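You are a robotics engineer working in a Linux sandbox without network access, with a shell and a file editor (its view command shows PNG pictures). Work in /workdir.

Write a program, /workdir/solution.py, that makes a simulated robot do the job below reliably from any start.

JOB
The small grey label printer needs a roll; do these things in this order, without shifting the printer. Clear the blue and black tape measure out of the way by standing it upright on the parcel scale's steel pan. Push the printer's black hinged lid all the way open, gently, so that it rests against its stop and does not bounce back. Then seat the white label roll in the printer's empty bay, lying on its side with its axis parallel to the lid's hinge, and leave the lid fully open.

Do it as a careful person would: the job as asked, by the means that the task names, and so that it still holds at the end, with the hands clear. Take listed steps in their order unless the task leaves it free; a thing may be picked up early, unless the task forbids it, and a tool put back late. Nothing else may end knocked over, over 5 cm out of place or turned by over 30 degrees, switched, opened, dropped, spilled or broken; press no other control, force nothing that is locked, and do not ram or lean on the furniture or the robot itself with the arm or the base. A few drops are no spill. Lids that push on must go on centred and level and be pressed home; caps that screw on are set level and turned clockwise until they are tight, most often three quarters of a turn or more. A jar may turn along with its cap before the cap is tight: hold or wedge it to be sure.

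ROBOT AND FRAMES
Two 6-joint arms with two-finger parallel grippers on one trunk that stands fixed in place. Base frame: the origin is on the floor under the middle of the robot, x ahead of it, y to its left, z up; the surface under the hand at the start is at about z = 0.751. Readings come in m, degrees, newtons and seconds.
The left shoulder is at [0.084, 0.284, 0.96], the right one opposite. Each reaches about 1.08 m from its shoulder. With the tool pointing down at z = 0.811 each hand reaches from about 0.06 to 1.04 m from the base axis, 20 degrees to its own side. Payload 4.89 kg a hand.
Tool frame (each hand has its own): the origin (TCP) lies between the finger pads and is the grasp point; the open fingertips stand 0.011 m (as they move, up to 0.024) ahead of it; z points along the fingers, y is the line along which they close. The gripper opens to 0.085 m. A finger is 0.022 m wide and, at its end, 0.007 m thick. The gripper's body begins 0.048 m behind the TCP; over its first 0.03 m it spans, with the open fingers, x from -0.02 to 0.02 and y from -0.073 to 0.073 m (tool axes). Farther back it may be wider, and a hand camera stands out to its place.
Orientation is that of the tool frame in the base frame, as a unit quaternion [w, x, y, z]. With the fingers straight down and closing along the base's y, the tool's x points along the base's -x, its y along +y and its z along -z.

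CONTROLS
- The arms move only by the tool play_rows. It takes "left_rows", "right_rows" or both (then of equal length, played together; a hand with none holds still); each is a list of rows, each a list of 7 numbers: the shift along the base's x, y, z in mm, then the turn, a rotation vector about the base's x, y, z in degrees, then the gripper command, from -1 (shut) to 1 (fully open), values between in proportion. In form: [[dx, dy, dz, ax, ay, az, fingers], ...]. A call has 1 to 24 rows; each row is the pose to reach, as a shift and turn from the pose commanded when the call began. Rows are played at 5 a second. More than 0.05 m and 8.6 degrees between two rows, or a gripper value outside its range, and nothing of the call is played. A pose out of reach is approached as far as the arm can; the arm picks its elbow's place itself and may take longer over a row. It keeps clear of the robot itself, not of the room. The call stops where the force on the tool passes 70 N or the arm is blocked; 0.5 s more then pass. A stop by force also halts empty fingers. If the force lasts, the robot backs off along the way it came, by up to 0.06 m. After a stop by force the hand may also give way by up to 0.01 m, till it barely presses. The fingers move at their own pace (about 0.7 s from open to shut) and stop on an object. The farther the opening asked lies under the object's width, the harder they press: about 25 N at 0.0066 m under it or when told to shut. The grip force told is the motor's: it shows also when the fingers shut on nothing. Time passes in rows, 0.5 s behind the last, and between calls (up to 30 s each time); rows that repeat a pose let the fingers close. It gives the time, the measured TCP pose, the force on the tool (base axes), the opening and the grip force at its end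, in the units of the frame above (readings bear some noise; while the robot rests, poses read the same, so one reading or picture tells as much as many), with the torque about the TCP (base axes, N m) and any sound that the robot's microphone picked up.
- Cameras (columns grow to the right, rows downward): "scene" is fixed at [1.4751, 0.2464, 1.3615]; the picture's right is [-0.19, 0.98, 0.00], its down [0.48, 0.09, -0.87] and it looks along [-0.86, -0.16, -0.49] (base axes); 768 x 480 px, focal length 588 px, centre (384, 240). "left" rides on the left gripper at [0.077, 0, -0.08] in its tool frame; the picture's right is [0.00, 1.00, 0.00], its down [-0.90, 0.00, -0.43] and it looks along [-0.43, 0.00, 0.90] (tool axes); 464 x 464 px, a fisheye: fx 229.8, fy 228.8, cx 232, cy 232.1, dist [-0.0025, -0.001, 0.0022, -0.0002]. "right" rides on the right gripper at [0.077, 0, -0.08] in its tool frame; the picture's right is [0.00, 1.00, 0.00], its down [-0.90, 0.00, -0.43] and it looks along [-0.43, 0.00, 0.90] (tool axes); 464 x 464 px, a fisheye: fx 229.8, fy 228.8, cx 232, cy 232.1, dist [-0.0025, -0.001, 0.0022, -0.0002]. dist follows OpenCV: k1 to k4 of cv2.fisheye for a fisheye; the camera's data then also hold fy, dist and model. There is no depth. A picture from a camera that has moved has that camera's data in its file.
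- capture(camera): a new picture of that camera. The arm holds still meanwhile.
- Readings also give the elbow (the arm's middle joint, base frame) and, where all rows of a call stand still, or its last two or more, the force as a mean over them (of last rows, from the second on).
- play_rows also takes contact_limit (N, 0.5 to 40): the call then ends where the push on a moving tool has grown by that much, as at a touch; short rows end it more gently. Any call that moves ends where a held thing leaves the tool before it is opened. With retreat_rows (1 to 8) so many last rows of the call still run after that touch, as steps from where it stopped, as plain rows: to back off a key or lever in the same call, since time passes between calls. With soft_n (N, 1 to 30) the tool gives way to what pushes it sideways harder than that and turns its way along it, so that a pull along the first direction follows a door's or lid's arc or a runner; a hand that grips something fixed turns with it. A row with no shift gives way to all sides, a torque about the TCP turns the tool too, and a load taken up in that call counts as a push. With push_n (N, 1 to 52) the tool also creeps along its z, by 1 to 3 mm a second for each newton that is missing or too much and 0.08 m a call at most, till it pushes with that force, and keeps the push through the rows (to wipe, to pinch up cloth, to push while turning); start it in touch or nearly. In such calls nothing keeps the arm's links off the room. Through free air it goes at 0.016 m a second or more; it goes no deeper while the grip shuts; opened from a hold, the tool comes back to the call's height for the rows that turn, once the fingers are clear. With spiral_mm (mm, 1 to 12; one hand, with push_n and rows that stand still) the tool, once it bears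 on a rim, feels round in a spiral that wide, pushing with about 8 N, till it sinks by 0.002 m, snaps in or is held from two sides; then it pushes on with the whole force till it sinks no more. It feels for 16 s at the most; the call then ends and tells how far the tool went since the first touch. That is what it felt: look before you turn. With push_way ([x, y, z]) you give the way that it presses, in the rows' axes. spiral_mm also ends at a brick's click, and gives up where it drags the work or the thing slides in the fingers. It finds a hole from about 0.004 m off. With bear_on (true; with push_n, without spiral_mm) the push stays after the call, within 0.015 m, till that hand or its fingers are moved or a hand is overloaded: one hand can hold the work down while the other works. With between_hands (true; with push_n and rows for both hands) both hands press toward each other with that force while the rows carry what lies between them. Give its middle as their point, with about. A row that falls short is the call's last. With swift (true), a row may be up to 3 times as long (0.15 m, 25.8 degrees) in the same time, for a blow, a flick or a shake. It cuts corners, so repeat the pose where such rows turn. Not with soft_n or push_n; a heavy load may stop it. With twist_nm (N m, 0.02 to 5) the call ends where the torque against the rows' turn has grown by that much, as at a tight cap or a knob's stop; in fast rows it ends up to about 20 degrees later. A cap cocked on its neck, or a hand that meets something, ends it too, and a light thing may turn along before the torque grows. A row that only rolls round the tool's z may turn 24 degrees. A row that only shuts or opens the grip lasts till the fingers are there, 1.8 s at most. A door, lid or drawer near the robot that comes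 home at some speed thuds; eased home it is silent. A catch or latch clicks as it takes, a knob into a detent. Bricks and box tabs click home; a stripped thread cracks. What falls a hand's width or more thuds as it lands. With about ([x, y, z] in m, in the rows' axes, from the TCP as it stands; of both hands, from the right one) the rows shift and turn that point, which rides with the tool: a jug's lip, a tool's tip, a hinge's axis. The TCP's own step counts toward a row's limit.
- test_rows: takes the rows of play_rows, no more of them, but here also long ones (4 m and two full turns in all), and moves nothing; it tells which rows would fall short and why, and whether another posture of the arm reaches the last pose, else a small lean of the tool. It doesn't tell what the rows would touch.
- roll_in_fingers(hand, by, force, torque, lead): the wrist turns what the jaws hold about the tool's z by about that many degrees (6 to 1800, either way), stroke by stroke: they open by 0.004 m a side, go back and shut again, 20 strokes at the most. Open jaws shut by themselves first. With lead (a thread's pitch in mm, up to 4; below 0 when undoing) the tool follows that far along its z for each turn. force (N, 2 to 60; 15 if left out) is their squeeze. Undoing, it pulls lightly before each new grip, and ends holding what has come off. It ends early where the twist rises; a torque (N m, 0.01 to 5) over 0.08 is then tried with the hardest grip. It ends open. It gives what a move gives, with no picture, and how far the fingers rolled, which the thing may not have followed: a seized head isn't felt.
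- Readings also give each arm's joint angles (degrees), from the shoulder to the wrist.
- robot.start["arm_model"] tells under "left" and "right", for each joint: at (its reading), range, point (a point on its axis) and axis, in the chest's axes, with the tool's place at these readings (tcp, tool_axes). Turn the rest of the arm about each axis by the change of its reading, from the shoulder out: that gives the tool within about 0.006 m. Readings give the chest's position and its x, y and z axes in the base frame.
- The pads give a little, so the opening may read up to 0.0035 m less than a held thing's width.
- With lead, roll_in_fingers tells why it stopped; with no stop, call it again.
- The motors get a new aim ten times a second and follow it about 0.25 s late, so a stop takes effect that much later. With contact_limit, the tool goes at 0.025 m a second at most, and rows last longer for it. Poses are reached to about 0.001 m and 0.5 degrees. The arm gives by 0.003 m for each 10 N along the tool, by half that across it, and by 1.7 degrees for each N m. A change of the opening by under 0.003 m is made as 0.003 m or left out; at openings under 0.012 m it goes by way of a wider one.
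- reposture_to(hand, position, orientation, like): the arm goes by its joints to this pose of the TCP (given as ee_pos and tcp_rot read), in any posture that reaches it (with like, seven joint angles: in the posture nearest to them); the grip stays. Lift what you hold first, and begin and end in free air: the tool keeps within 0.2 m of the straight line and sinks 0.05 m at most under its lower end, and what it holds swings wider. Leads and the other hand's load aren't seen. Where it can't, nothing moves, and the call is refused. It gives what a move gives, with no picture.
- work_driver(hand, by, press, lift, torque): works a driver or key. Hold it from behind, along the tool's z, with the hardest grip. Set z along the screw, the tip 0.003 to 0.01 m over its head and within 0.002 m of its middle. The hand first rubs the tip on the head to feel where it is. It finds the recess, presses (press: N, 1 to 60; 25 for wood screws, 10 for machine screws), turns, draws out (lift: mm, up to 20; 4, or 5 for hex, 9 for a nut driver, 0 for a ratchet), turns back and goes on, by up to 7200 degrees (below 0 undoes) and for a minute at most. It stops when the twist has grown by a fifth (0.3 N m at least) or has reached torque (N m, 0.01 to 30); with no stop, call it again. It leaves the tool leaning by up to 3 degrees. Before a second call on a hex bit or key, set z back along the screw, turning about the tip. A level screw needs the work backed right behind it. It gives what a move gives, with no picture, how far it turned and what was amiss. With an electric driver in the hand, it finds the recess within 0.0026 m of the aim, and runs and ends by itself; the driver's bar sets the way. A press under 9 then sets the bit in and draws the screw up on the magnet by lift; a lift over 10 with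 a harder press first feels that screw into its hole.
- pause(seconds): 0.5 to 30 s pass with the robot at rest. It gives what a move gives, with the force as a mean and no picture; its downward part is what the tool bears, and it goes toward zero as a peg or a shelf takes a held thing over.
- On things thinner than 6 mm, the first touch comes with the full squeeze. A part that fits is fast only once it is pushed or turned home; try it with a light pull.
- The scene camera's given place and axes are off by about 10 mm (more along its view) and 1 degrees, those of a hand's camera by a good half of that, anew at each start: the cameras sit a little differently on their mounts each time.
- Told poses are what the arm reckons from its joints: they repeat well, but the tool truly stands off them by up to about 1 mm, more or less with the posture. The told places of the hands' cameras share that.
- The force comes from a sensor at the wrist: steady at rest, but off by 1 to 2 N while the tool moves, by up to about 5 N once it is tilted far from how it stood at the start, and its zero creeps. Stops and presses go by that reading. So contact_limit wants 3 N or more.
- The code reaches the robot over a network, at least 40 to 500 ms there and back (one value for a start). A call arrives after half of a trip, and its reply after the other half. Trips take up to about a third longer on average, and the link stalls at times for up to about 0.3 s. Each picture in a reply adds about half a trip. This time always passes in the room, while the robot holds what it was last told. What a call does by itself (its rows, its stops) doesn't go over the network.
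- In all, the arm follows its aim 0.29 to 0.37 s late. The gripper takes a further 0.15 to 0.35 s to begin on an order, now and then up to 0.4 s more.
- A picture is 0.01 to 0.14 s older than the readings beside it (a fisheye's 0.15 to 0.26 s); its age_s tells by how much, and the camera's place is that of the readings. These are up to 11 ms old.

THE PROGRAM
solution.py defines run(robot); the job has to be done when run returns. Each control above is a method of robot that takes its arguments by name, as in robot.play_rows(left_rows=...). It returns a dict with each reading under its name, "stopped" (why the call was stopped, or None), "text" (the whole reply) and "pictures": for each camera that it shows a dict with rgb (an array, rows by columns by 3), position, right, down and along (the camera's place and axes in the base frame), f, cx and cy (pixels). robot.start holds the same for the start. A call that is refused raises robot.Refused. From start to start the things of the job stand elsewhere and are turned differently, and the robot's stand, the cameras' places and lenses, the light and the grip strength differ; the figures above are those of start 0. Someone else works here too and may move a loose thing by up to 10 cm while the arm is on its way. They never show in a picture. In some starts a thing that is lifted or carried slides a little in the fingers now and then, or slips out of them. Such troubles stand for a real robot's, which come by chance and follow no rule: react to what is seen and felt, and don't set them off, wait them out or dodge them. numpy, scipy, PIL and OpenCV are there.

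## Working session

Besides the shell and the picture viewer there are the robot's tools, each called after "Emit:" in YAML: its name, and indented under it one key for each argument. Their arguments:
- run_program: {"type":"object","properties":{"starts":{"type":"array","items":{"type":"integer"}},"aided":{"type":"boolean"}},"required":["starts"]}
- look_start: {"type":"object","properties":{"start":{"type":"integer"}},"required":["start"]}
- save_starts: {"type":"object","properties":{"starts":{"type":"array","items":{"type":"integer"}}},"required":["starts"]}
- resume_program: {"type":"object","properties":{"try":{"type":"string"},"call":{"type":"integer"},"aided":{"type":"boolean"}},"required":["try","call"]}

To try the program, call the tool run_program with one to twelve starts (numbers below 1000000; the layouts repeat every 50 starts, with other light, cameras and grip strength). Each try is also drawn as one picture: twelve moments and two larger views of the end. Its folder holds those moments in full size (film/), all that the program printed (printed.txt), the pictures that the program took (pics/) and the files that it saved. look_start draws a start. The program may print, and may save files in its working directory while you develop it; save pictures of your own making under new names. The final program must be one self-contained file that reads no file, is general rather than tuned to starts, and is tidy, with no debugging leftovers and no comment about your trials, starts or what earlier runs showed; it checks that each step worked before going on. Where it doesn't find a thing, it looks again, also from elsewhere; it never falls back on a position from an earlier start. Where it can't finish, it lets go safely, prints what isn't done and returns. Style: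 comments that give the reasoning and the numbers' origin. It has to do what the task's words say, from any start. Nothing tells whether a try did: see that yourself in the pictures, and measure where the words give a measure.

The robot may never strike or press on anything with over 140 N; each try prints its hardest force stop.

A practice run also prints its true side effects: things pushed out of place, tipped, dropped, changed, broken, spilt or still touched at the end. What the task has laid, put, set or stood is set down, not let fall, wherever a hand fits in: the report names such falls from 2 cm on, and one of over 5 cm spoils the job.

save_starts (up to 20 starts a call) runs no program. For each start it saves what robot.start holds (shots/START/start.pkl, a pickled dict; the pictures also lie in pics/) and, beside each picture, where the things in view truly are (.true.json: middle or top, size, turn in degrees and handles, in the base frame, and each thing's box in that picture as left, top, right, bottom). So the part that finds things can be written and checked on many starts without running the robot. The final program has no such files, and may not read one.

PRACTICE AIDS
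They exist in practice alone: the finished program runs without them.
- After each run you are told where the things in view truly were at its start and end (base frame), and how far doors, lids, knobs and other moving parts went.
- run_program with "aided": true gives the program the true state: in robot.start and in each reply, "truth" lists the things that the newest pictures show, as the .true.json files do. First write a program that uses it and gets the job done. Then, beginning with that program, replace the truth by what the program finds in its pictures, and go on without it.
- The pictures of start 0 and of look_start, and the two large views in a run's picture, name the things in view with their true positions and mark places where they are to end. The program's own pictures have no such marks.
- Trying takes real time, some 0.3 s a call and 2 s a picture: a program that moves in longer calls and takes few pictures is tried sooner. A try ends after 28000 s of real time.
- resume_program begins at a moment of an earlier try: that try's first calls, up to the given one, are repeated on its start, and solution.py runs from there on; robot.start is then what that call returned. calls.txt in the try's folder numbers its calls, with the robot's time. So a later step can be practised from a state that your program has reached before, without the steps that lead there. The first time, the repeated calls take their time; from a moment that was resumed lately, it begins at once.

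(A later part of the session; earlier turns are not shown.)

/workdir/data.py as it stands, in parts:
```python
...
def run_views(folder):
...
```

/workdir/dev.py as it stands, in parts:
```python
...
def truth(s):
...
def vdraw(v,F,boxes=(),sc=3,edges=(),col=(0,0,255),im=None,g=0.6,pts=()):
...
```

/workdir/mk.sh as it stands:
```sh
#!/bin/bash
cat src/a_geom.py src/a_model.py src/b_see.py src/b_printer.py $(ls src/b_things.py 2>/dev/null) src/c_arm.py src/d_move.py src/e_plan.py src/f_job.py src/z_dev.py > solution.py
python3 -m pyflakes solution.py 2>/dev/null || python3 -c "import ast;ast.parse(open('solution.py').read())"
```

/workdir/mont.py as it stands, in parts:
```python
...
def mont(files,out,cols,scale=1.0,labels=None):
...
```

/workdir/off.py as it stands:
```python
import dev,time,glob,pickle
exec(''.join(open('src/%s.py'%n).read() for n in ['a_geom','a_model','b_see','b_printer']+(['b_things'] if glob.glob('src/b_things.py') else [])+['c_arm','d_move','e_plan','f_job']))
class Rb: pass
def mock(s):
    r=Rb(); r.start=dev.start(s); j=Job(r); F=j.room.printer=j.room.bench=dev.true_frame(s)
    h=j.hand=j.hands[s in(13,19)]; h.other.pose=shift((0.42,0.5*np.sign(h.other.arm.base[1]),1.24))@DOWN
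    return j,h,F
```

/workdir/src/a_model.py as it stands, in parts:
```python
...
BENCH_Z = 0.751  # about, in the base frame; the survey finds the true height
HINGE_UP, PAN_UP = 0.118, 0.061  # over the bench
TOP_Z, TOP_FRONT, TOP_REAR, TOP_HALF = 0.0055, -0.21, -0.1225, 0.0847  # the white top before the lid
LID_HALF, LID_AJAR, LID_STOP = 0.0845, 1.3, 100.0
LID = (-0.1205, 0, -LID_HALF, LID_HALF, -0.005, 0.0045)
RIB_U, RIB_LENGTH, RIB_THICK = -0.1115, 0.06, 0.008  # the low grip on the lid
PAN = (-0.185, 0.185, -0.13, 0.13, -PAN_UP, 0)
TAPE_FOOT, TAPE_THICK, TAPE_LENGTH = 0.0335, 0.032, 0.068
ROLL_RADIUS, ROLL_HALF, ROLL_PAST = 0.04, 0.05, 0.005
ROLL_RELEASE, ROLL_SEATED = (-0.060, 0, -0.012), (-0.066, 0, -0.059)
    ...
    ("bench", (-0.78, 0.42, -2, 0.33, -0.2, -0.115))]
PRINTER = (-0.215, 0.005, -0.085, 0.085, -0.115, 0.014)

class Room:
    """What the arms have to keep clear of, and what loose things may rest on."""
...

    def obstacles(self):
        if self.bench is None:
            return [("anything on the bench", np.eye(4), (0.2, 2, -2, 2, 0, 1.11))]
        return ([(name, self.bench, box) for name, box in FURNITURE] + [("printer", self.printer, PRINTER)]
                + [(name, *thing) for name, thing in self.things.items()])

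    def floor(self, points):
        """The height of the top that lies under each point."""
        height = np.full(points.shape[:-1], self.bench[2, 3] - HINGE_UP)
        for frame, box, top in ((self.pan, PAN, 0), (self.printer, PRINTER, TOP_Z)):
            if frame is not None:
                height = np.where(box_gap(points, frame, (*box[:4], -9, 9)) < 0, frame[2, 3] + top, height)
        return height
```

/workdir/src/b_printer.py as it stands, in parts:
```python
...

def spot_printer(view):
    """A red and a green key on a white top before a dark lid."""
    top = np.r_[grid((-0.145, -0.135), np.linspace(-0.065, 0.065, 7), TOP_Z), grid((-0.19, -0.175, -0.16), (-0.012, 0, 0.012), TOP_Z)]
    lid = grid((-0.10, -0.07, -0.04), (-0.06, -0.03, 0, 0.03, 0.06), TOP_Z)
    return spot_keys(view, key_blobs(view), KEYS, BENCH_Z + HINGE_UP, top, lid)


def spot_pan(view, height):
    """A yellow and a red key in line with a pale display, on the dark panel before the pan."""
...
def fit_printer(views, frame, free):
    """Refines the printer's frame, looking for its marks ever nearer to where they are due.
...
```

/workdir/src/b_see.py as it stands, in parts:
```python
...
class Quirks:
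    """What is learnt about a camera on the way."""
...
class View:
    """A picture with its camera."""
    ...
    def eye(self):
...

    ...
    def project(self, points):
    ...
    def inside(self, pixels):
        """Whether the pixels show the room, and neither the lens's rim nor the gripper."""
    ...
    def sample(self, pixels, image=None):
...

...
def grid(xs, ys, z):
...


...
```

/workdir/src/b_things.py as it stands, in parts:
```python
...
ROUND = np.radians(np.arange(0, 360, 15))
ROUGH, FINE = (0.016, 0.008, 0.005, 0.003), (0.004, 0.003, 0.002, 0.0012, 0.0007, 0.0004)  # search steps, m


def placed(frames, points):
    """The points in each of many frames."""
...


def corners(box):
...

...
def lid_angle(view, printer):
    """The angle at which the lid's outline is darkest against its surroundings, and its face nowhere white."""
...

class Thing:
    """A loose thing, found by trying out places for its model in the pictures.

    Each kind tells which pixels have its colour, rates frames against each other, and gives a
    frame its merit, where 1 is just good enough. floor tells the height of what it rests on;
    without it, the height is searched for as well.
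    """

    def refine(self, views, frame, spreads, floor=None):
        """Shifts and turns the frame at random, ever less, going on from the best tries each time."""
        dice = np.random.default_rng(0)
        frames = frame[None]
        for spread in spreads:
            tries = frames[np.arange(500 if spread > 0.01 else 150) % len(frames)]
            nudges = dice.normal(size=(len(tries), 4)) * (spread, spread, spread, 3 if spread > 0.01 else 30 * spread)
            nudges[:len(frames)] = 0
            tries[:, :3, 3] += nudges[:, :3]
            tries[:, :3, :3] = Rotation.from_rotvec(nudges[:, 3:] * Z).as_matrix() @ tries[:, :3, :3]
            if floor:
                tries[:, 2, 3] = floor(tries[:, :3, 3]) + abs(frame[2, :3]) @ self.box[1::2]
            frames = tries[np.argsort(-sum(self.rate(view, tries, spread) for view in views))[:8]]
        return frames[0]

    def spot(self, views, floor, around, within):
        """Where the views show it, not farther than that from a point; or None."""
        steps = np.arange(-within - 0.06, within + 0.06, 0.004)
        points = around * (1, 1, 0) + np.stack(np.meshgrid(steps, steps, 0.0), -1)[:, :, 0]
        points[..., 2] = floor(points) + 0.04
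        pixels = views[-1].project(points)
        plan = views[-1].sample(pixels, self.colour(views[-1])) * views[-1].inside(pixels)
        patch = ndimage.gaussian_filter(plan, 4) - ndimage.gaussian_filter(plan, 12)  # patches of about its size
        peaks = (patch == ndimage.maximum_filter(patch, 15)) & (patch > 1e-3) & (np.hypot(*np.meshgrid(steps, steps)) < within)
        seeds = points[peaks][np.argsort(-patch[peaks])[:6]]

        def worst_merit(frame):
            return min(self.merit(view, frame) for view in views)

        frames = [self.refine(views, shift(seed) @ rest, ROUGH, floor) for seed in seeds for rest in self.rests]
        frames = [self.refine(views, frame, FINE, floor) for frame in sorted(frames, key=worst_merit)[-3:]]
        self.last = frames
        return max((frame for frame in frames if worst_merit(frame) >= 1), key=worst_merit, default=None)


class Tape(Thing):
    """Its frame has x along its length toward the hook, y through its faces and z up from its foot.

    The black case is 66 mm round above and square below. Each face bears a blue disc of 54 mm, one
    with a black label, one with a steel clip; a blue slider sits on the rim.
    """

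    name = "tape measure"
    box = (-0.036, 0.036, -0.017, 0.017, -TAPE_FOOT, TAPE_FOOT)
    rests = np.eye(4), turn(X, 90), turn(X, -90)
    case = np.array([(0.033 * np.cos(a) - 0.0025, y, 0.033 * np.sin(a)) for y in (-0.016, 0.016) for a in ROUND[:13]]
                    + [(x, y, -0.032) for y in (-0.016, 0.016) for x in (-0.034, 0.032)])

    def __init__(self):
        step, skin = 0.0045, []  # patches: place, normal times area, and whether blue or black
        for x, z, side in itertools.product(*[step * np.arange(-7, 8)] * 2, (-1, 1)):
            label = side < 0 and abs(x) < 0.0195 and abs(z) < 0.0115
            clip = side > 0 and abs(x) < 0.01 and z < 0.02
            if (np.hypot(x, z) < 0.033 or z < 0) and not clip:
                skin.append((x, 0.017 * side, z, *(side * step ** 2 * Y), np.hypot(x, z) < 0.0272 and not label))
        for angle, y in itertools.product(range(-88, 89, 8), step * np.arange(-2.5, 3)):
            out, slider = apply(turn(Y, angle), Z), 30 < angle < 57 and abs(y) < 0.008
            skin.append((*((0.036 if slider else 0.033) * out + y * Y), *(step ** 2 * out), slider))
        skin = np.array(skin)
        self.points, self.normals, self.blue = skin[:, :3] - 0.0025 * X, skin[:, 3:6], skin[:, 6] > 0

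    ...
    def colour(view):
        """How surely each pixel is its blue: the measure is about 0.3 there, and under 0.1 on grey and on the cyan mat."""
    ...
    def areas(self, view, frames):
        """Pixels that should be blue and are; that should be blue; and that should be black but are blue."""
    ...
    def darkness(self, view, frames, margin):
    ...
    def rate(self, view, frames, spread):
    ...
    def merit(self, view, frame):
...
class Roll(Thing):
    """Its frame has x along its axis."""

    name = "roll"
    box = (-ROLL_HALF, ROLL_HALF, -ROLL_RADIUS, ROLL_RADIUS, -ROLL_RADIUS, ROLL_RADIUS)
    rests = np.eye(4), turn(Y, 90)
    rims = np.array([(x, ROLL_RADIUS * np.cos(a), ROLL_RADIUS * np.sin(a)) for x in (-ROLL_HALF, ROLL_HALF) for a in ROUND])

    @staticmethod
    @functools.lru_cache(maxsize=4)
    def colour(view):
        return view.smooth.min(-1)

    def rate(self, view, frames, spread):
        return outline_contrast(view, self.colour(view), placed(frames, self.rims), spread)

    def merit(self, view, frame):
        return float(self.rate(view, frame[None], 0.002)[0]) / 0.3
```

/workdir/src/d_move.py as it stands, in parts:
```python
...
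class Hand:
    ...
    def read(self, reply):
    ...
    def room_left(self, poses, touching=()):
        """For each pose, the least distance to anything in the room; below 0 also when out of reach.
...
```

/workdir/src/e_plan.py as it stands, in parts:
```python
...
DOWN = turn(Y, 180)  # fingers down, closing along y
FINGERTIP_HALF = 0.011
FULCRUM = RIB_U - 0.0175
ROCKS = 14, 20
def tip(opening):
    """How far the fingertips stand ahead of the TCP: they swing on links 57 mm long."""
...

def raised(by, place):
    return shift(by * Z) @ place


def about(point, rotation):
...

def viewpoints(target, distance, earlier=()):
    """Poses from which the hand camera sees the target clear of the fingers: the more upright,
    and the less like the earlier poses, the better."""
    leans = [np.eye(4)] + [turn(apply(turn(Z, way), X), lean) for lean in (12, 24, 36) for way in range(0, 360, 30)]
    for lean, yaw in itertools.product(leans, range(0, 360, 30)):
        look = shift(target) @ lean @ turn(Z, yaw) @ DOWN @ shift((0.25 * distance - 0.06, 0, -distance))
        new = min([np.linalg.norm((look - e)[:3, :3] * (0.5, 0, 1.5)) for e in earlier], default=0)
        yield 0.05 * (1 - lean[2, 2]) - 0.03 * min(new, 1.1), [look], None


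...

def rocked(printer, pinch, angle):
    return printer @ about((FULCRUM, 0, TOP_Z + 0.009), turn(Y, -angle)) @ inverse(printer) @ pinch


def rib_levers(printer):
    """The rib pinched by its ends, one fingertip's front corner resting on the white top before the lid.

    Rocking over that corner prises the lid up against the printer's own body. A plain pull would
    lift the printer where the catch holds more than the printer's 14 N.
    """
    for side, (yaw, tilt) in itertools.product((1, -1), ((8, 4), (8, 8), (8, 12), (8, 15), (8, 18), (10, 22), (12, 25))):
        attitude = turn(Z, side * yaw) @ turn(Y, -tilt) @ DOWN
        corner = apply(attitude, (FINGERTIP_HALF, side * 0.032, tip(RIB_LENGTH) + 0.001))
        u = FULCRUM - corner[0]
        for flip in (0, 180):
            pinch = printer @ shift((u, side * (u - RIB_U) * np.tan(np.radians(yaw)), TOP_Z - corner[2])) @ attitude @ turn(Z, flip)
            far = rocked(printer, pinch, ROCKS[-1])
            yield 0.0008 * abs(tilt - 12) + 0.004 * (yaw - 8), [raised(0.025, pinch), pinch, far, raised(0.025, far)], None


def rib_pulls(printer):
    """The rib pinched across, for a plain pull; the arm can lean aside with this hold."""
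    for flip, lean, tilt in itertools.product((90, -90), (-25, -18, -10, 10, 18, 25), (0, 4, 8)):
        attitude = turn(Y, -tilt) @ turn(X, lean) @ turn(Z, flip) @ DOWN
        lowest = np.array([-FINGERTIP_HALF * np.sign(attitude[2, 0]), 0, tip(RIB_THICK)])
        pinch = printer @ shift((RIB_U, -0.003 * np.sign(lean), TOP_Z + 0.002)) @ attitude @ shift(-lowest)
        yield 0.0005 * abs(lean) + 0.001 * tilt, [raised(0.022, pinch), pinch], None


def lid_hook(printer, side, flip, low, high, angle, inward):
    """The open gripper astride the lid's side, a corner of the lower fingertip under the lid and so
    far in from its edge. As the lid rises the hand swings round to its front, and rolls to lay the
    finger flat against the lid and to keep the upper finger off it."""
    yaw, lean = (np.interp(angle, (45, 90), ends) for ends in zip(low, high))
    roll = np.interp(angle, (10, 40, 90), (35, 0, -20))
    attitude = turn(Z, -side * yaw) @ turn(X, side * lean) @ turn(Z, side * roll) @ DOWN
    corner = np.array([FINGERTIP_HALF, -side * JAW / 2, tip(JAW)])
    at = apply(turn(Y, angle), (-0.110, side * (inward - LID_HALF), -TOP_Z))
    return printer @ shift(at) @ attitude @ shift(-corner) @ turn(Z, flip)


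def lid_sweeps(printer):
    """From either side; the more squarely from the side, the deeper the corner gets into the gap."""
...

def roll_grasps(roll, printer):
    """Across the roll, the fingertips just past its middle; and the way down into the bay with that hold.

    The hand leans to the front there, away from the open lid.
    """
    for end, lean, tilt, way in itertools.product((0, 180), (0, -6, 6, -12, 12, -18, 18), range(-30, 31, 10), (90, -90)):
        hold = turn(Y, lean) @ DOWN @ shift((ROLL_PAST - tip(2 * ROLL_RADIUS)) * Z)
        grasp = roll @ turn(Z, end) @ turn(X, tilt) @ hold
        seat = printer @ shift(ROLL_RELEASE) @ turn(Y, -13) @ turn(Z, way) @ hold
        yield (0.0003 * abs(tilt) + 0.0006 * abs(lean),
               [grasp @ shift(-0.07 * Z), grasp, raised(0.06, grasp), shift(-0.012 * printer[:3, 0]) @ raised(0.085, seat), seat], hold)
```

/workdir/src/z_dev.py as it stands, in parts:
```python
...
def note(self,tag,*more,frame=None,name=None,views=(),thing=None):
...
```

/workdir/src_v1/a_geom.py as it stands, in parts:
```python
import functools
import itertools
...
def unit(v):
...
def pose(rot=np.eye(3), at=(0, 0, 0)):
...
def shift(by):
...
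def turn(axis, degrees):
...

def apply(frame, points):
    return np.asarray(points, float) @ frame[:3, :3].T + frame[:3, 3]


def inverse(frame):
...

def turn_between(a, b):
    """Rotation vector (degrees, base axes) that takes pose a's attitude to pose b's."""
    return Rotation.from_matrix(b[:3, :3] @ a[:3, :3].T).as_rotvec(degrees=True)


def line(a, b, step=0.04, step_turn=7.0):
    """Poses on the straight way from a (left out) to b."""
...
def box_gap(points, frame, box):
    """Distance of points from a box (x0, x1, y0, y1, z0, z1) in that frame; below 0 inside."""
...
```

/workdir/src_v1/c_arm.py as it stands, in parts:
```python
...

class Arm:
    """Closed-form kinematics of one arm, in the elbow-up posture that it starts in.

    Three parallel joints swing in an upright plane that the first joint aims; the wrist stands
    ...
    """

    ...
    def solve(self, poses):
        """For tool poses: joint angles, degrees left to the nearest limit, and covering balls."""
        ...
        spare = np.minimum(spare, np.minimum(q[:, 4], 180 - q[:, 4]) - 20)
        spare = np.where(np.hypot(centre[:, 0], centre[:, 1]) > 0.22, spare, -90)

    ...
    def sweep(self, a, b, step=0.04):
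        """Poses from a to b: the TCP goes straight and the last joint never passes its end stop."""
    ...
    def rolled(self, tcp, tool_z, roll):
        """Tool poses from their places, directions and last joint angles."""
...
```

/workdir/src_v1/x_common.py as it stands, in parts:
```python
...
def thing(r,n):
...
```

View /workdir/m.png

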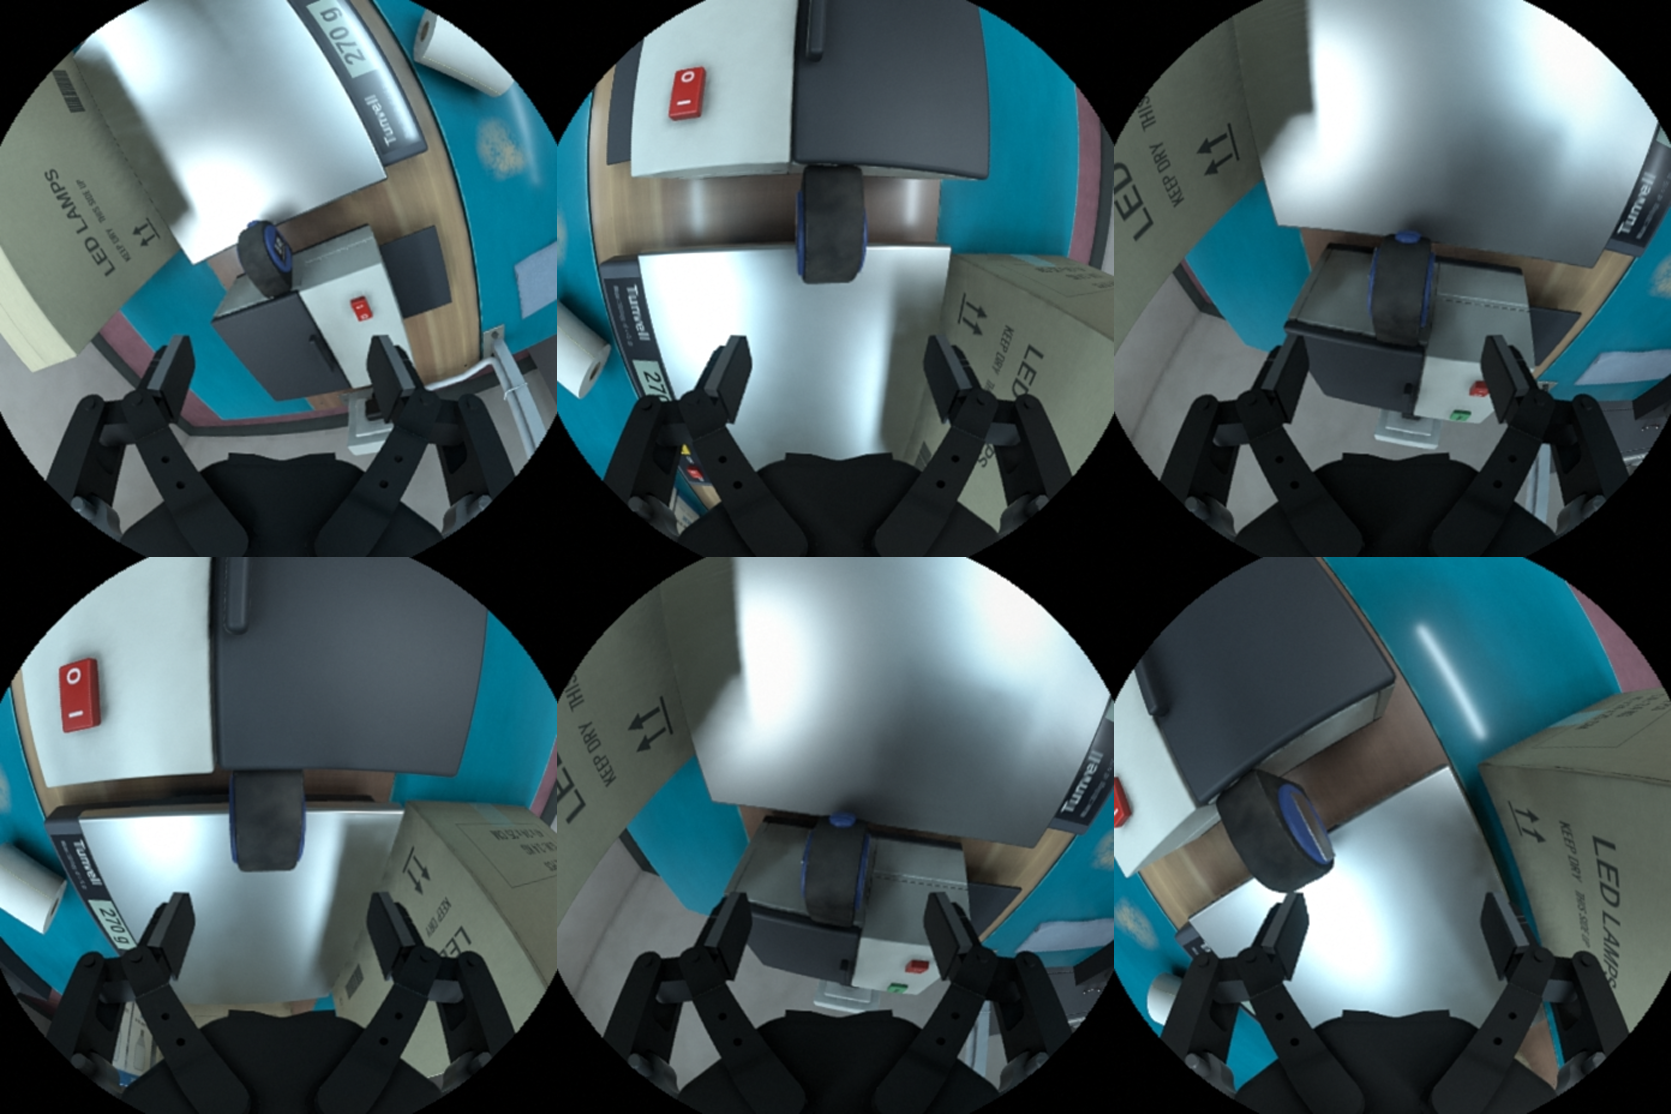

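```bash
cd /workdir && cat >> off.py <<'E'
def why(h,poses,touching=()):
    poses=np.asarray(poses).reshape(-1,4,4); q,sp,c,rad=h.arm.solve(poses); out=[((sp.min()-4)*.002,'joint',sp.argmin())]
    for name,fr,box in h.room.obstacles():
        k=9*(name in touching); g=box_gap(c[:,k:],fr,box)-rad[k:]; i=np.unravel_index(g.argmin(),g.shape); out.append((g.min(),name+':ball%d'%(i[1]+k),i[0]))
    return ['%.0f %s p%d'%(1000*g,n,i) for g,n,i in sorted(out)[:2]]
E
cat > t25.py <<'E'
from off import *
for s in (4,5,10,18,27,29,30,31,34,35,24,14):
    j,h,F=mock(s)
    for h in j.hands:
        h.other.pose=shift((0.3,0.5*np.sign(h.other.arm.base[1]),1.24))@DOWN
        L=list(rib_levers(F)); r=[h.room_left(p,('printer',)).min() for _,p,_ in L]; k=np.argmax(r)
        print(s,h.side,np.round(np.array(r).reshape(2,7,2).max((0,2))*1000),why(h,L[k][1],('printer',)))
print(h.arm.limits,h.arm.upper,h.arm.fore,h.arm.out,h.arm.wrist,h.arm.hand)
E
python3 t25.py
```

```text
4 left [-30. -26. -23. -19. -16. -10.  -4.] ['-4 lamp switch:ball33 p1', '17 printer:ball9 p2']
4 right [-12. -12. -12. -12. -12. -12. -12.] ['-12 joint p0', '46 printer:ball9 p2']
5 left [-2.  1.  5.  7. 10. 16. 21.] ['21 joint p2', '21 lamp switch:ball34 p1']
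5 right [-12. -12.  10.  30.  28.  34.  30.] ['34 printer:ball10 p2', '40 joint p0']
10 left [-4. -0.  3.  6.  8. 14. 19.] ['19 lamp switch:ball34 p0', '21 joint p2']
10 right [-12. -12. -12. -12. -12. -12. -12.] ['-12 joint p0', '46 printer:ball9 p2']
18 left [-7. -2. -0.  4.  5. 11. 17.] ['17 lamp switch:ball34 p0', '17 printer:ball9 p2']
18 right [-12.  17.  34.  41.  41.  34.  30.] ['41 joint p0', '45 printer:ball10 p2']
27 left [-7. -5. -4. -3. -1.  4.  8.] ['8 lamp switch:ball33 p1', '17 printer:ball9 p2']
27 right [-12.  19.  34.  42.  41.  34.  30.] ['42 joint p0', '45 printer:ball10 p2']
29 left [12. 15. 17. 20. 22. 21. 17.] ['22 lamp switch:ball34 p1', '26 printer:ball9 p2']
29 right [-12. -12. -12. -12. -12. -12.  17.] ['17 printer:ball9 p2', '25 joint p0']
30 left [ 1.  4.  8. 10. 12. 18. 20.] ['20 joint p2', '23 lamp switch:ball34 p0']
30 right [-12. -12. -12. -12. -12.  21.  17.] ['21 printer:ball9 p2', '26 joint p0']
31 left [-3. -1. -0.  0.  1.  5.  9.] ['9 lamp switch:ball33 p1', '17 printer:ball9 p2']
31 right [-12. -12. -12. -12. -12. -12. -12.] ['-12 joint p0', '46 printer:ball9 p2']
34 left [-14. -10.  -7.  -3.  -1.   5.  11.] ['11 lamp switch:ball34 p0', '17 printer:ball9 p2']
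34 right [-12.  14.  34.  40.  41.  34.  30.] ['41 printer:ball10 p2', '51 joint p0']
35 left [15. 18. 20. 23. 25. 21. 17.] ['25 lamp switch:ball34 p1', '26 printer:ball9 p2']
35 right [-12. -12. -12. -12. -12. -12.  14.] ['14 joint p0', '17 printer:ball9 p2']
24 left [-2. -1.  0.  1.  2.  6. 10.] ['10 lamp switch:ball33 p1', '17 printer:ball9 p2']
24 right [-12. -12. -12. -12. -12.  -4.  17.] ['17 printer:ball9 p2', '28 joint p0']
14 left [-4.  0.  1.  2.  2.  5.  9.] ['9 lamp switch:ball33 p1', '17 printer:ball9 p2']
14 right [-12. -12.  -5.  28.  26.  34.  30.] ['34 printer:ball10 p2', '36 joint p0']
[[-170.  170.]
 [ -95.  112.]
 [   2.  164.]
 [ -66.  273.]
 [-170.  170.]
 [-175.  175.]] 0.4250346002438355 0.3919288455620437 [0.    0.138 0.007 0.007 0.134 0.134] 0.09992649999999999 0.2419969
```

```bash
cd /workdir && python3 - <<'E'
s=open('src/b_things.py').read()
a=s.index('class Thing'); b=s.index('class Tape')
s=s[:a]+'''class Thing:
    """A loose thing, found by trying out frames for its model in the pictures.

    Each kind tells which pixels have its colour, rates frames against each other, and gives a
    frame its merit, where 1 is just good enough. floor tells the height of what lies under a
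    point; without it the thing may hang or lean in any way.
    """

    def refine(self, views, frame, stages, floor=None):
        """Shifts and turns the frame at random, ever less, going on from the best tries each time."""
        dice = np.random.default_rng(0)
        frames = frame[None]
        for count, spread, swing in stages:
            tries = frames[np.arange(count) % len(frames)]
            shifts, turns = dice.normal(size=(2, count, 3)) * (np.arange(count) >= len(frames))[:, None]
            tries[:, :3, 3] += spread * shifts
            tries[:, :3, :3] = Rotation.from_rotvec(swing * turns * (Z if floor else 1), degrees=True).as_matrix() @ tries[:, :3, :3]
            if floor:
                tries[:, 2, 3] = floor(tries[:, :3, 3]) + self.height(frame)
            frames = tries[np.argsort(-sum(self.rate(view, tries, spread) for view in views))[:6 + count // 70]]
        return frames[0]

    def height(self, frame):
        """Of its middle over what it rests on."""
        return abs(frame[2, :3]) @ self.box[1::2]

    def seeds(self, views, floor, around, within):
        """Points in space at which all views show a patch of its colour and of about its size."""
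        steps = np.arange(-within - 0.06, within + 0.06, 0.004)
        points = np.stack(np.meshgrid(steps, steps, [0.04] if len(views) == 1 else np.arange(0.03, 0.14, 0.015)), -1)
        near = np.linalg.norm(points[..., :2], axis=-1) < within
        points[..., :2] += around[:2]
        points[..., 2] += floor(points)
        patch = np.inf
        for view in views:
            pixels = view.project(points)
            plan = view.sample(pixels, self.colour(view)) * view.inside(pixels)
            patch = np.minimum(patch, ndimage.gaussian_filter(plan, (4, 4, 0)) - ndimage.gaussian_filter(plan, (12, 12, 0)))
        peaks = (patch == ndimage.maximum_filter(patch, (15, 15, 5))) & (patch > max(1e-3, 0.1 * patch[near].max())) & near
        return points[peaks][np.argsort(-patch[peaks])[:6 // len(views)]]

    def spot(self, views, floor, around, within):
        """Its frame, if the views show it no farther than that from a point; else None."""
        seeds = self.seeds(views, floor, around, within)

        def worst_merit(frame):
            return min(self.merit(view, frame) for view in views)

        def rating(frame):
            return sum(self.rate(view, frame[None], 0.002)[0] for view in views)

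        frames = [self.refine(views, shift(seed) @ rest, ROUGH, floor) for seed in seeds for rest in self.rests]
        frames = [self.refine(views, frame, FINE, floor) for frame in sorted(frames, key=worst_merit)[-3:]]
        if len(views) == 1:
            return max((f for f in frames if worst_merit(f) >= 0.8), key=worst_merit, default=None)
        found = [(rating(f), f) for f in frames]
        # With three more ways to move, a leaning model always fits a little better: it has to win clearly.
        found += [(0.85 * rating(f), f) for seed in seeds for f in [self.refine(views, shift(seed), TUMBLED + FINE)]]
        self.last = found
        return max((f for f in found if worst_merit(f[1]) >= 1), key=lambda f: f[0], default=(0, None))[1]


'''+s[b:]
s=s.replace('''ROUGH, FINE = (0.016, 0.008, 0.005, 0.003), (0.004, 0.003, 0.002, 0.0012, 0.0007, 0.0004)  # search steps, m
''','''# Stages of a search: how many tries, and how far they scatter (m, degrees).
ROUGH = (500, 0.016, 180), (150, 0.008, 14), (150, 0.005, 9), (150, 0.003, 5)
TUMBLED = (5000, 0.014, 100), (2000, 0.008, 25), (1500, 0.005, 15), (1000, 0.004, 10), (500, 0.003, 7)
FINE = (150, 0.004, 7), (150, 0.003, 5), (150, 0.002, 3), (150, 0.0012, 2), (150, 0.0007, 1.2), (150, 0.0004, 0.7)
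''')
s=s.replace('''            if (np.hypot(x, z) < 0.033 or z < 0) and not clip:
                skin.append((x, 0.017 * side, z, *(side * step ** 2 * Y), np.hypot(x, z) < 0.0272 and not label))''','''            if np.hypot(x, z) < 0.033:
                skin.append((x, 0.017 * side, z, *(side * step ** 2 * Y), np.hypot(x, z) < 0.0272 and not (label or clip)))''')
s=s.replace("range(-88, 89, 8)","range(-176, 180, 8)").replace("rests = np.eye(4), turn(X, 90), turn(X, -90)","rests = np.eye(4), turn(X, 90), turn(X, -90), turn(Y, 90), turn(Y, -90)")
open('src/b_things.py','w').write(s)
E
cat > t26.py <<'E'
from data import *
tape=Tape(); V=run_views('runs/022_start2'); L=V[-1].log
room=Room(); room.bench=L['bench']; room.printer=L['printer']; room.pan=L['pan']; c=np.array(L['truth']['tape measure']['centre'])
ids=[i for i,v in enumerate(V) if i>9 and np.linalg.norm(v.eye-c)<0.36 and v.inside(v.project(c))]; print(ids,L['truth']['tape measure'])
ims=[]
for k in range(0,len(ids)-2,2):
    vs=[V[i] for i in ids[k:k+3]]; t=time.time(); f=tape.spot(vs,room.floor,c+(0.03,0.02,0),0.15)
    print(ids[k:k+3],'%.0fs'%(time.time()-t),None if f is None else (((f[:3,3]-c)*1000).round(),f[2,:3].round(2),np.round([tape.merit(v,f) for v in vs],1)),np.round([r for r,_ in tape.last],2))
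E
python3 t26.py
```

```text
[10, 11, 12, 13, 17, 18, 19, 20, 21, 22, 23, 24] {'name': 'tape measure', 'centre': [0.815, 0.043, 0.848], 'size': [0.072, 0.032, 0.067], 'yaw': -89.0, 'tilt': 75, 'foot_top_z': [0.805, 0.892]}
[10, 11, 12] 7s None [-1.65 -0.23 -0.04  1.55]
[12, 13, 17] 7s None [ 0.38 -3.32 -3.88  1.21]
[17, 18, 19] 7s None [-1.58 -2.02 -2.86  3.62]
[19, 20, 21] 7s None [-1.53 -0.04 -1.11  2.6 ]
[21, 22, 23] 13s None [-3.05 -2.66 -2.53  0.39  1.36]
```

```bash
cd /workdir && cat >> t26.py <<'E'
    f=max(tape.last,key=lambda a:a[0])[1]; print('   ',((f[:3,3]-c)*1000).round(),f[2,:3].round(2),[(np.ravel(tape.areas(v,f[None])).round(),tape.darkness(v,f[None],0.002).round(2)) for v in vs])
    if k<6:
      for v in vs:
        P=apply(f,tape.points); vis=((tape.normals@f[:3,:3].T)*(v.eye-P)).sum(1)>0
        im=dev.vdraw(v,f,pts=v.project(P[vis&tape.blue]),sc=3); im=dev.vdraw(v,f,pts=v.project(apply(f,tape.case)),sc=3,im=im,col=(0,255,255)); p=v.project(f[:3,3])*3
        ims.append(cv2.getRectSubPix(im,(330,330),(float(p[0]),float(p[1]))))
dev.mont(ims,'m.png',5)
E
python3 t26.py | grep -v None | sed 's/array//g'
```

```text
[10, 11, 12, 13, 17, 18, 19, 20, 21, 22, 23, 24] {'name': 'tape measure', 'centre': [0.815, 0.043, 0.848], 'size': [0.072, 0.032, 0.067], 'yaw': -89.0, 'tilt': 75, 'foot_top_z': [0.805, 0.892]}
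    [ 1. -2. -2.] [ 0.36  0.08 -0.93] [(([261., 314., 176.]), ([0.16])), (([182., 267., 209.]), ([0.18])), (([205., 248., 135.]), ([0.04]))]
    [ 0. -3. -4.] [-0.88 -0.03  0.48] [(([245., 263.,  82.]), ([0.12])), (([61., 74., 73.]), ([0.22])), (([0., 0., 0.]), ([0.12]))]
    [-0. -2.  1.] [-0.95 -0.03  0.32] [(([0., 0., 0.]), ([0.18])), (([276., 302., 138.]), ([0.1])), (([744., 751., 202.]), ([0.33]))]
    [-1.  1.  3.] [-0.23  0.04  0.97] [(([696., 768., 233.]), ([0.23])), (([441., 976., 458.]), ([0.12])), (([ 0.,  0., 48.]), ([0.07]))]
    [ 2. -2. -2.] [-0.89  0.13  0.43] [(([246., 306., 114.]), ([0.1])), (([289., 449., 142.]), ([0.15])), (([0., 0., 0.]), ([0.19]))]
```

View /workdir/m.png

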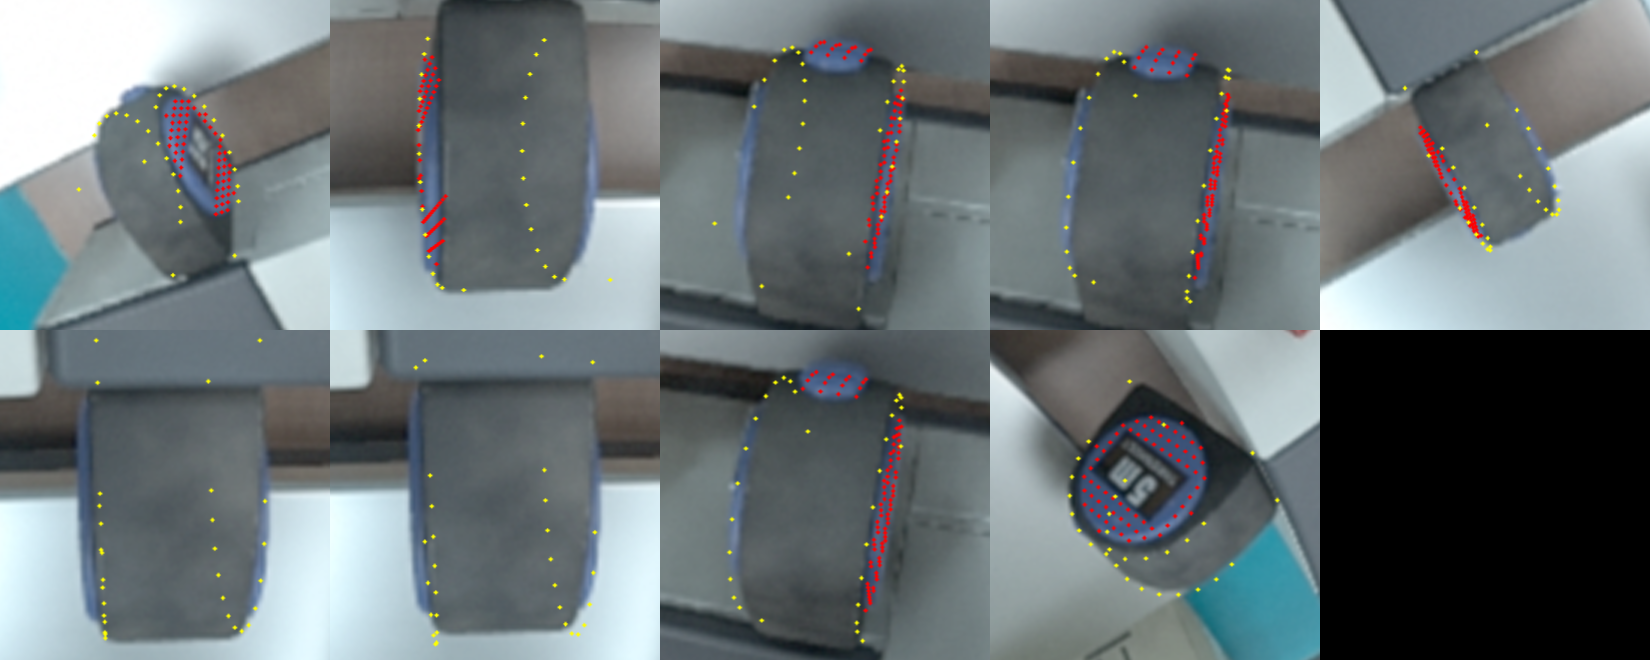

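```bash
cd /workdir && python3 - <<'E'
s=open('src/b_things.py').read()
s=s.replace('''        skin = np.array(skin)
''','''        for angle, side in itertools.product(range(0, 360, 10), (-1, 1)):  # the discs' bevels show even edge-on
            out = apply(turn(Y, angle), Z)
            skin.append((*(0.026 * out + 0.017 * side * Y), *(step ** 2 * (0.3 * out + 0.6 * side * Y)), True))
        skin = np.array(skin)
''')
s=s.replace('''    def refine(self, views, frame, stages, floor=None):
        """Shifts and turns the frame at random, ever less, going on from the best tries each time."""
        dice = np.random.default_rng(0)
        frames = frame[None]
''','''    def refine(self, views, frames, stages, floor=None):
        """Shifts and turns one frame or several at random, ever less, going on from the best tries each time."""
        dice = np.random.default_rng(0)
        frames = frames.reshape(-1, 4, 4)
''').replace("self.height(frame)\n","self.height(frames[0])\n")
a=s.index("        def worst_merit(frame):"); b=s.index("class Tape")
s=s[:a]+'''        def merit(frame):
            merits = [self.merit(view, frame) for view in views]
            return min(np.mean(merits), 1.6 * min(merits))

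        def rating(frame):
            return sum(self.rate(view, frame[None], 0.002)[0] for view in views)

        frames = [self.refine(views, shift(seed) @ rest, ROUGH, floor) for seed in seeds for rest in self.rests]
        frames = [self.refine(views, frame, FINE, floor) for frame in sorted(frames, key=merit)[-3:]]
        if len(views) == 1:
            return max((f for f in frames if merit(f) >= 0.8), key=merit, default=None)
        found = [(rating(f), f) for f in frames]
        for seed in seeds:
            leaning = self.refine(views, shift(seed), TUMBLED)
            leaning = self.refine(views, max((self.refine(views, leaning @ twin, TWIN) for twin in self.twins), key=rating), FINE)
            found.append((0.85 * rating(leaning), leaning))  # free to move in more ways, it has to fit clearly better
        self.last = found
        return max((f for f in found if merit(f[1]) >= 1), key=lambda f: f[0], default=(0, None))[1]


'''+s[b:]
s=s.replace("FINE = (150","TWIN = (100, 0.002, 8), (100, 0.002, 6), (100, 0.0015, 4)\nFINE = (150")
s=s.replace("turn(Y, 90), turn(Y, -90)\n","turn(Y, 90), turn(Y, -90)\n    twins = [about((-0.0025, 0, 0), turn(Y, pitch) @ turn(Z, flip)) for pitch in range(0, 360, 30) for flip in (0, 180)]\n")
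s=s.replace("    rests = np.eye(4), turn(Y, 90)\n","    rests = np.eye(4), turn(Y, 90)\n    twins = np.eye(4), turn(Y, 90), turn(Z, 90)\n")
open('src/b_things.py','w').write(s)
s=open('src/e_plan.py').read()
a=s.index('def raised'); b=s.index('def viewpoints'); moved=s[a:b]; s=s[:a]+s[b:]
open('src/e_plan.py','w').write(s)
s=open('src/a_geom.py').read(); s=s.replace('def apply(',moved+'def apply('); open('src/a_geom.py','w').write(s)
E
python3 t26.py | grep -v "^    "| sed 's/array//g'
```

```text
[10, 11, 12, 13, 17, 18, 19, 20, 21, 22, 23, 24] {'name': 'tape measure', 'centre': [0.815, 0.043, 0.848], 'size': [0.072, 0.032, 0.067], 'yaw': -89.0, 'tilt': 75, 'foot_top_z': [0.805, 0.892]}
[10, 11, 12] 10s (([ 0., -2., -0.]), ([-0.94, -0.03,  0.34]), ([1.8, 1.7, 1.7])) [ 0.03 -2.54 -2.8   2.94]
[12, 13, 17] 10s (([-0., -2., -2.]), ([-0.89, -0.01,  0.46]), ([1.8, 1.5, 1.4])) [-4.6  -5.05  0.06  1.64]
[17, 18, 19] 10s (([-0., -2.,  1.]), ([-0.94, -0.04,  0.33]), ([1.6, 1.6, 2.4])) [-1.09 -1.7  -2.32  4.76]
[19, 20, 21] 10s (([ 1., -2., -0.]), ([-0.94,  0.02,  0.35]), ([2.3, 1.4, 2. ])) [-2.4  -0.38 -0.19  4.82]
[21, 22, 23] 19s (([ 2., -3.,  1.]), ([-0.92,  0.1 ,  0.39]), ([1.8, 1.4, 1.7])) [-3.93 -3.6  -4.2   0.54  1.96]
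```

```bash
cd /workdir && python3 - <<'E'
s=open('src/a_model.py').read()
s=s.replace("PRINTER = (-0.215, 0.005, -0.085, 0.085, -0.115, 0.014)","PRINTER = (-0.212, 0.005, -0.085, 0.085, -0.115, TOP_Z)\nPRINTER_PARTS = PRINTER, (-0.19, -0.16, -0.06, 0.06, 0, 0.014), (-0.285, -0.21, -0.065, 0.065, -0.115, -0.085)  # with keys and tray")
s=s.replace('[("printer", self.printer, PRINTER)]','[("printer", self.printer, box) for box in PRINTER_PARTS]')
s=s.replace("for frame, box, top in ((self.pan, PAN, 0), (self.printer, PRINTER, TOP_Z)):","for frame, box in ((self.pan, PAN), (self.printer, PRINTER)):").replace("frame[2, 3] + top","frame[2, 3] + box[5]")
open('src/a_model.py','w').write(s)

s=open('src/c_arm.py').read()
a=s.index('# Balls'); b=s.index('class Arm')
s=s[:a]+'''# Balls (x, y, z, radius; tool frame) that cover the open gripper, and then its camera and the last wrist link.
GRIPPER_BALLS = ([(x, y, 0.005, 0.0065) for x in (-0.005, 0.005) for y in (-0.046, 0.046)]
                 + [(0, y, z, r) for y in (-0.052, 0.052) for z, r in ((-0.014, 0.012), (-0.045, 0.024), (-0.075, 0.024))]
                 + [(0, 0, -0.07, 0.03)])
HAND_BALLS = np.array(GRIPPER_BALLS + [(0.085, 0, -0.095, 0.026), (-0.04, 0, -0.105, 0.034)]
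                      + [(0, 0, z, 0.043) for z in (-0.11, -0.15, -0.19, -0.23, -0.26)])


'''+s[b:]
s=s.replace('''        spare = np.where(np.hypot''','''        spare = np.minimum(spare, 175 - q[:, 3])  # beyond that the hand folds back onto the forearm
        spare = np.where(np.hypot''')
open('src/c_arm.py','w').write(s)

s=open('src/e_plan.py').read()
a=s.index('def viewpoints'); b=s.index('def rocked')
s=s[:a]+'''def slant(tool):
    """0 with the fingers straight down, 1 with them level."""
    return 1 + tool[2, 2]


def viewpoints(target, distance, earlier):
    """Poses from which the hand camera sees the target clear of the fingers: the more upright,
    and the less like the earlier poses, the better."""
    def traits(look):
        return np.r_[0.3 * look[:3, 0], 0.6 * look[:3, 2], 1.2 * unit(apply(look, HAND_EYE) - target)]

    known = [traits(look) for look in earlier]
    leans = [np.eye(4)] + [turn(apply(turn(Z, way), X), lean) for lean in (12, 24, 36) for way in range(0, 360, 30)]
    for lean, yaw in itertools.product(leans, range(0, 360, 30)):
        look = shift(target) @ lean @ turn(Z, yaw) @ DOWN @ shift((0.25 * distance - 0.06, 0, -distance))
        new = np.linalg.norm(traits(look) - known, axis=1).min() if known else 0
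        yield 0.05 * slant(look) - 0.04 * min(new, 1.2), [look], None


def tape_grasps(tape):
    """By its two flat faces, the hand leaning freely in their plane; where that fails, by its ends.

    A tilt out of that plane, which only long reaches need, tips it over its foot's edge into
    line with the pads. The note is the hold: the tool's pose in its frame, and the width.
    """
    for flip, lean in itertools.product((0, 180), range(-180, 180, 5)):
        hold = turn(Y, lean) @ shift(0.008 * Z) @ turn(Z, flip) @ DOWN
        for tilt in range(-18, 19, 3) if tape[2, 2] > 0.99 and abs(lean) <= 40 else [0]:
            grasp = tape @ about((0, -0.014 * np.sign(tilt), 0.008 - TAPE_FOOT), turn(X, tilt)) @ hold
            eased = about(grasp[:3, 3], turn(tape[:3, 0], 5 * np.sign(tilt))) @ grasp
            yield 0.001 * abs(tilt) + 0.02 * slant(grasp), [eased @ shift(-0.055 * Z), grasp, raised(0.025, eased)], (hold, TAPE_THICK)
        hold = shift((-0.001, 0, -0.005)) @ turn(X, lean) @ shift(0.009 * Z) @ turn(Z, flip + 90) @ DOWN
        grasp = tape @ hold
        yield 0.1 + 0.02 * slant(grasp), [grasp @ shift(-0.055 * Z), grasp, raised(0.025, grasp)], (hold, TAPE_LENGTH)


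def tape_placings(room, hold, rests=Tape.rests[:1]):
    """Anywhere well inside the pan, the nearer its middle the better, facing any way.

    If it is laid on a side there, its top should face the robot, for the next hold to stand it up.
    """
    for rest, yaw in itertools.product(rests, range(0, 360, 20)):
        middle = room.pan @ turn(Z, yaw) @ shift(Tape.height(rest) * Z) @ rest
        for x, y in itertools.product(np.linspace(-0.09, 0.09, 5), np.linspace(-0.05, 0.05, 3)):
            tape = shift(room.pan[:3, :2] @ (x, y)) @ middle
            down = tape @ hold
            if slant(down) < 0.85:
                yield 0.1 * np.hypot(x, y) + 0.02 * slant(down) + 0.05 * tape[0, 2], [raised(0.03, down), down, down @ shift(-0.07 * Z)], tape


def tape_stopovers(room, hold):
    return tape_placings(room, hold, Tape.rests[1:])


def roll_grasps(roll):
    """Across the roll, the fingertips just past its middle."""
    for end, lean, spin in itertools.product((0, 180), range(-84, 85, 6), range(0, 360, 10)):
        hold = turn(Y, lean) @ DOWN @ shift((ROLL_PAST - tip(2 * ROLL_RADIUS)) * Z)
        grasp = roll @ turn(Z, end) @ turn(X, spin) @ hold
        if slant(grasp) < 0.6:
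            yield 0.06 * slant(grasp) + 0.0006 * abs(lean), [grasp @ shift(-0.07 * Z), grasp, raised(0.03, grasp)], (hold, 2 * ROLL_RADIUS)


def roll_placings(room, hold):
    """As deep into the bay as the gripper fits. The hand leans to the front, away from the open lid."""
    for way in (90, -90) if slant(hold) < 0.05 else ():
        seat = room.printer @ shift(ROLL_RELEASE) @ turn(Y, -13) @ turn(Z, way) @ hold
        above = shift(-0.012 * room.printer[:3, 0]) @ raised(0.085, seat)
        yield 0, [above, seat, above], room.printer @ shift(ROLL_SEATED) @ turn(Z, 90)


def roll_stopovers(room, hold):
    """On its side on the free mat before the printer and the scale."""
    for v, yaw in itertools.product((-0.3, -0.2, -0.1), range(0, 360, 20)):
        roll = room.bench @ shift((-0.55, v, ROLL_RADIUS - HINGE_UP)) @ turn(Z, yaw)
        down = roll @ hold
        yield 0.06 * slant(down), [raised(0.035, down), down, down @ shift(-0.08 * Z)], roll


'''+s[b:]
s=s[:s.index('\n\n\ndef roll_grasps(roll, printer)')]+'\n'
a=s.index('def rib_pulls'); b=s.index('def lid_hook'); s=s[:a]+s[b:]
s=s.replace('''    for side, (yaw, tilt) in itertools.product((1, -1), ((8, 4), (8, 8), (8, 12), (8, 15), (8, 18), (10, 22), (12, 25))):
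        attitude = turn(Z, side * yaw) @ turn(Y, -tilt) @ DOWN
''','''    stances = (8, 4, 0), (8, 8, 0), (8, 12, 0), (8, 15, 0), (8, 18, 0), (10, 22, 0), (12, 22, 2), (13, 25, 2), (14, 25, 3.5)
    for side, (yaw, tilt, lean) in itertools.product((1, -1), stances):
        attitude = turn(X, -side * lean) @ turn(Z, side * yaw) @ turn(Y, -tilt) @ DOWN
''')
s=s.replace("FINGERTIP_HALF = 0.011\n","HAND_EYE = (0.077, 0, -0.08)\nFINGERTIP_HALF = 0.011\n")
open('src/e_plan.py','w').write(s)
s=open('src/b_things.py').read()
s=s.replace('''    def height(self, frame):
        """Of its middle over what it rests on."""
        return abs(frame[2, :3]) @ self.box[1::2]''','''    @classmethod
    def height(cls, frame):
        """Of its middle over what it rests on."""
        return abs(frame[2, :3]) @ cls.box[1::2]''')
s=s.replace('''    name = "tape measure"\n''','''    name, radius = "tape measure", 0.047\n''').replace('''    name = "roll"\n''','''    name, radius = "roll", 0.064\n''')
open('src/b_things.py','w').write(s)
E
cat > src/d_move.py <<'E'

# ---------------------------------------------------------------- moving

OPEN, SHUT = 1.0, -1.0
JAW = 0.085  # full opening


class Failed(Exception):
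    """A step that did not work."""


def jaws(width):
    """Gripper command for that opening."""
    return float(np.clip(2 * width / JAW - 1, SHUT, OPEN))


class Hand:
    """One arm with its gripper. The room tells what it has to keep clear of."""

    def __init__(self, robot, side, room):
        self.robot, self.side, self.room = robot, side, room
        self.arm = Arm(robot.start, side)
        self.other = None
        self.grip = OPEN
        self.load = None  # what it carries: middle (tool frame), radius, width between the fingers
        self.read(robot.start)
        self.aim = self.pose  # the commanded pose, from which rows count

    def read(self, reply):
        rot = Rotation.from_quat(np.roll(reply[self.side + "_tcp_rot"], -1)).as_matrix()
        self.pose = pose(rot, reply[self.side + "_ee_pos"])
        self.force = np.array(reply[self.side + "_force"])
        self.gap = reply[self.side + "_finger_gap"]
        self.reply = reply

    def holds(self):
        return self.load is not None and abs(self.gap - self.load[2]) < 0.006

    def play(self, poses, grip=None, **options):
        """Goes through these poses; returns why it was stopped, or None."""
        self.grip = self.grip if grip is None else grip
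        for begin in range(0, len(poses), 24):
            part = poses[begin:begin + 24]
            rows = [[*(1000 * (p[:3, 3] - self.aim[:3, 3])), *turn_between(self.aim, p), self.grip] for p in part]
            reply = self.robot.play_rows(**{self.side + "_rows": np.round(rows, 3).tolist()}, **options)
            self.read(reply)
            # A row out of reach is cut short without a stop being told, so compare for oneself.
            stopped = reply["stopped"] or ("it fell short" if apart(self.pose, part[-1]) > 0.015 else None)
            self.aim = self.pose if stopped else part[-1]
            if self.load and not self.holds():
                raise Failed("the load has slipped out of the fingers")
            if stopped:
                return stopped
        return None

    def set_grip(self, grip):
        self.load = None
        self.play([self.aim] * 4, grip)

    def feel(self):
        """The force at rest, which is much steadier than that read in motion."""
        self.read(self.robot.pause(seconds=0.5))
        return self.force

    def go(self, goal, step=0.02, **options):
        """Straight to the goal, so far a row."""
        return self.play(line(self.aim, goal, step), **options)

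    def touch(self, goal, step, limit=3):
        """Straight toward the goal until something is in the way; tells whether something was.

        The force reading wavers in motion, so a touch counts only when a second try gets no farther.
        """
        for attempt in range(8):
            before = self.pose
            if not self.go(goal, min(step, 0.001) if attempt else step, contact_limit=limit + 0.5 * (attempt > 0)):
                return False
            if attempt and apart(self.pose, before) < 0.0015:
                break
        return True

    def room_left(self, poses, touching=()):
        """For each pose, the least distance to anything in the room; below 0 also when out of reach.

        The gripper may come near the things named in touching.
        """
        poses = np.asarray(poses).reshape(-1, 4, 4)
        _, spare, centres, radii = self.arm.solve(poses)
        left = (spare - 4) * 0.002  # a degree of joint travel counts like 2 mm of room
        for name, frame, box in self.room.obstacles():
            skip = len(GRIPPER_BALLS) if name in touching else 0
            left = np.minimum(left, (box_gap(centres[:, skip:], frame, box) - radii[skip:]).min(1))
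        if self.load:
            left = np.minimum(left, self.room.clearance(placed(poses, self.load[0][None])[:, 0]) - self.load[1])
        _, _, others, other_radii = self.other.arm.solve(self.other.pose)
        between = np.linalg.norm(centres[:, ::2, None] - others[0, ::2], axis=-1) - radii[::2, None] - other_radii[::2]
        return np.minimum(left, between.min((1, 2)) - 0.03)

    def ranked(self, options, touching=(), least=0.002, start=None):
        """The options that leave that much room, the best first, each as its cost, poses and note."""
        options = list(options)
        if not options:
            return []
        dislikes, poses, notes = zip(*options)
        poses = np.array(poses)
        room = self.room_left(poses, touching).reshape(poses.shape[:2]).min(1)
        rolls = self.arm.solve(poses)[0][:, 5].reshape(poses.shape[:2])
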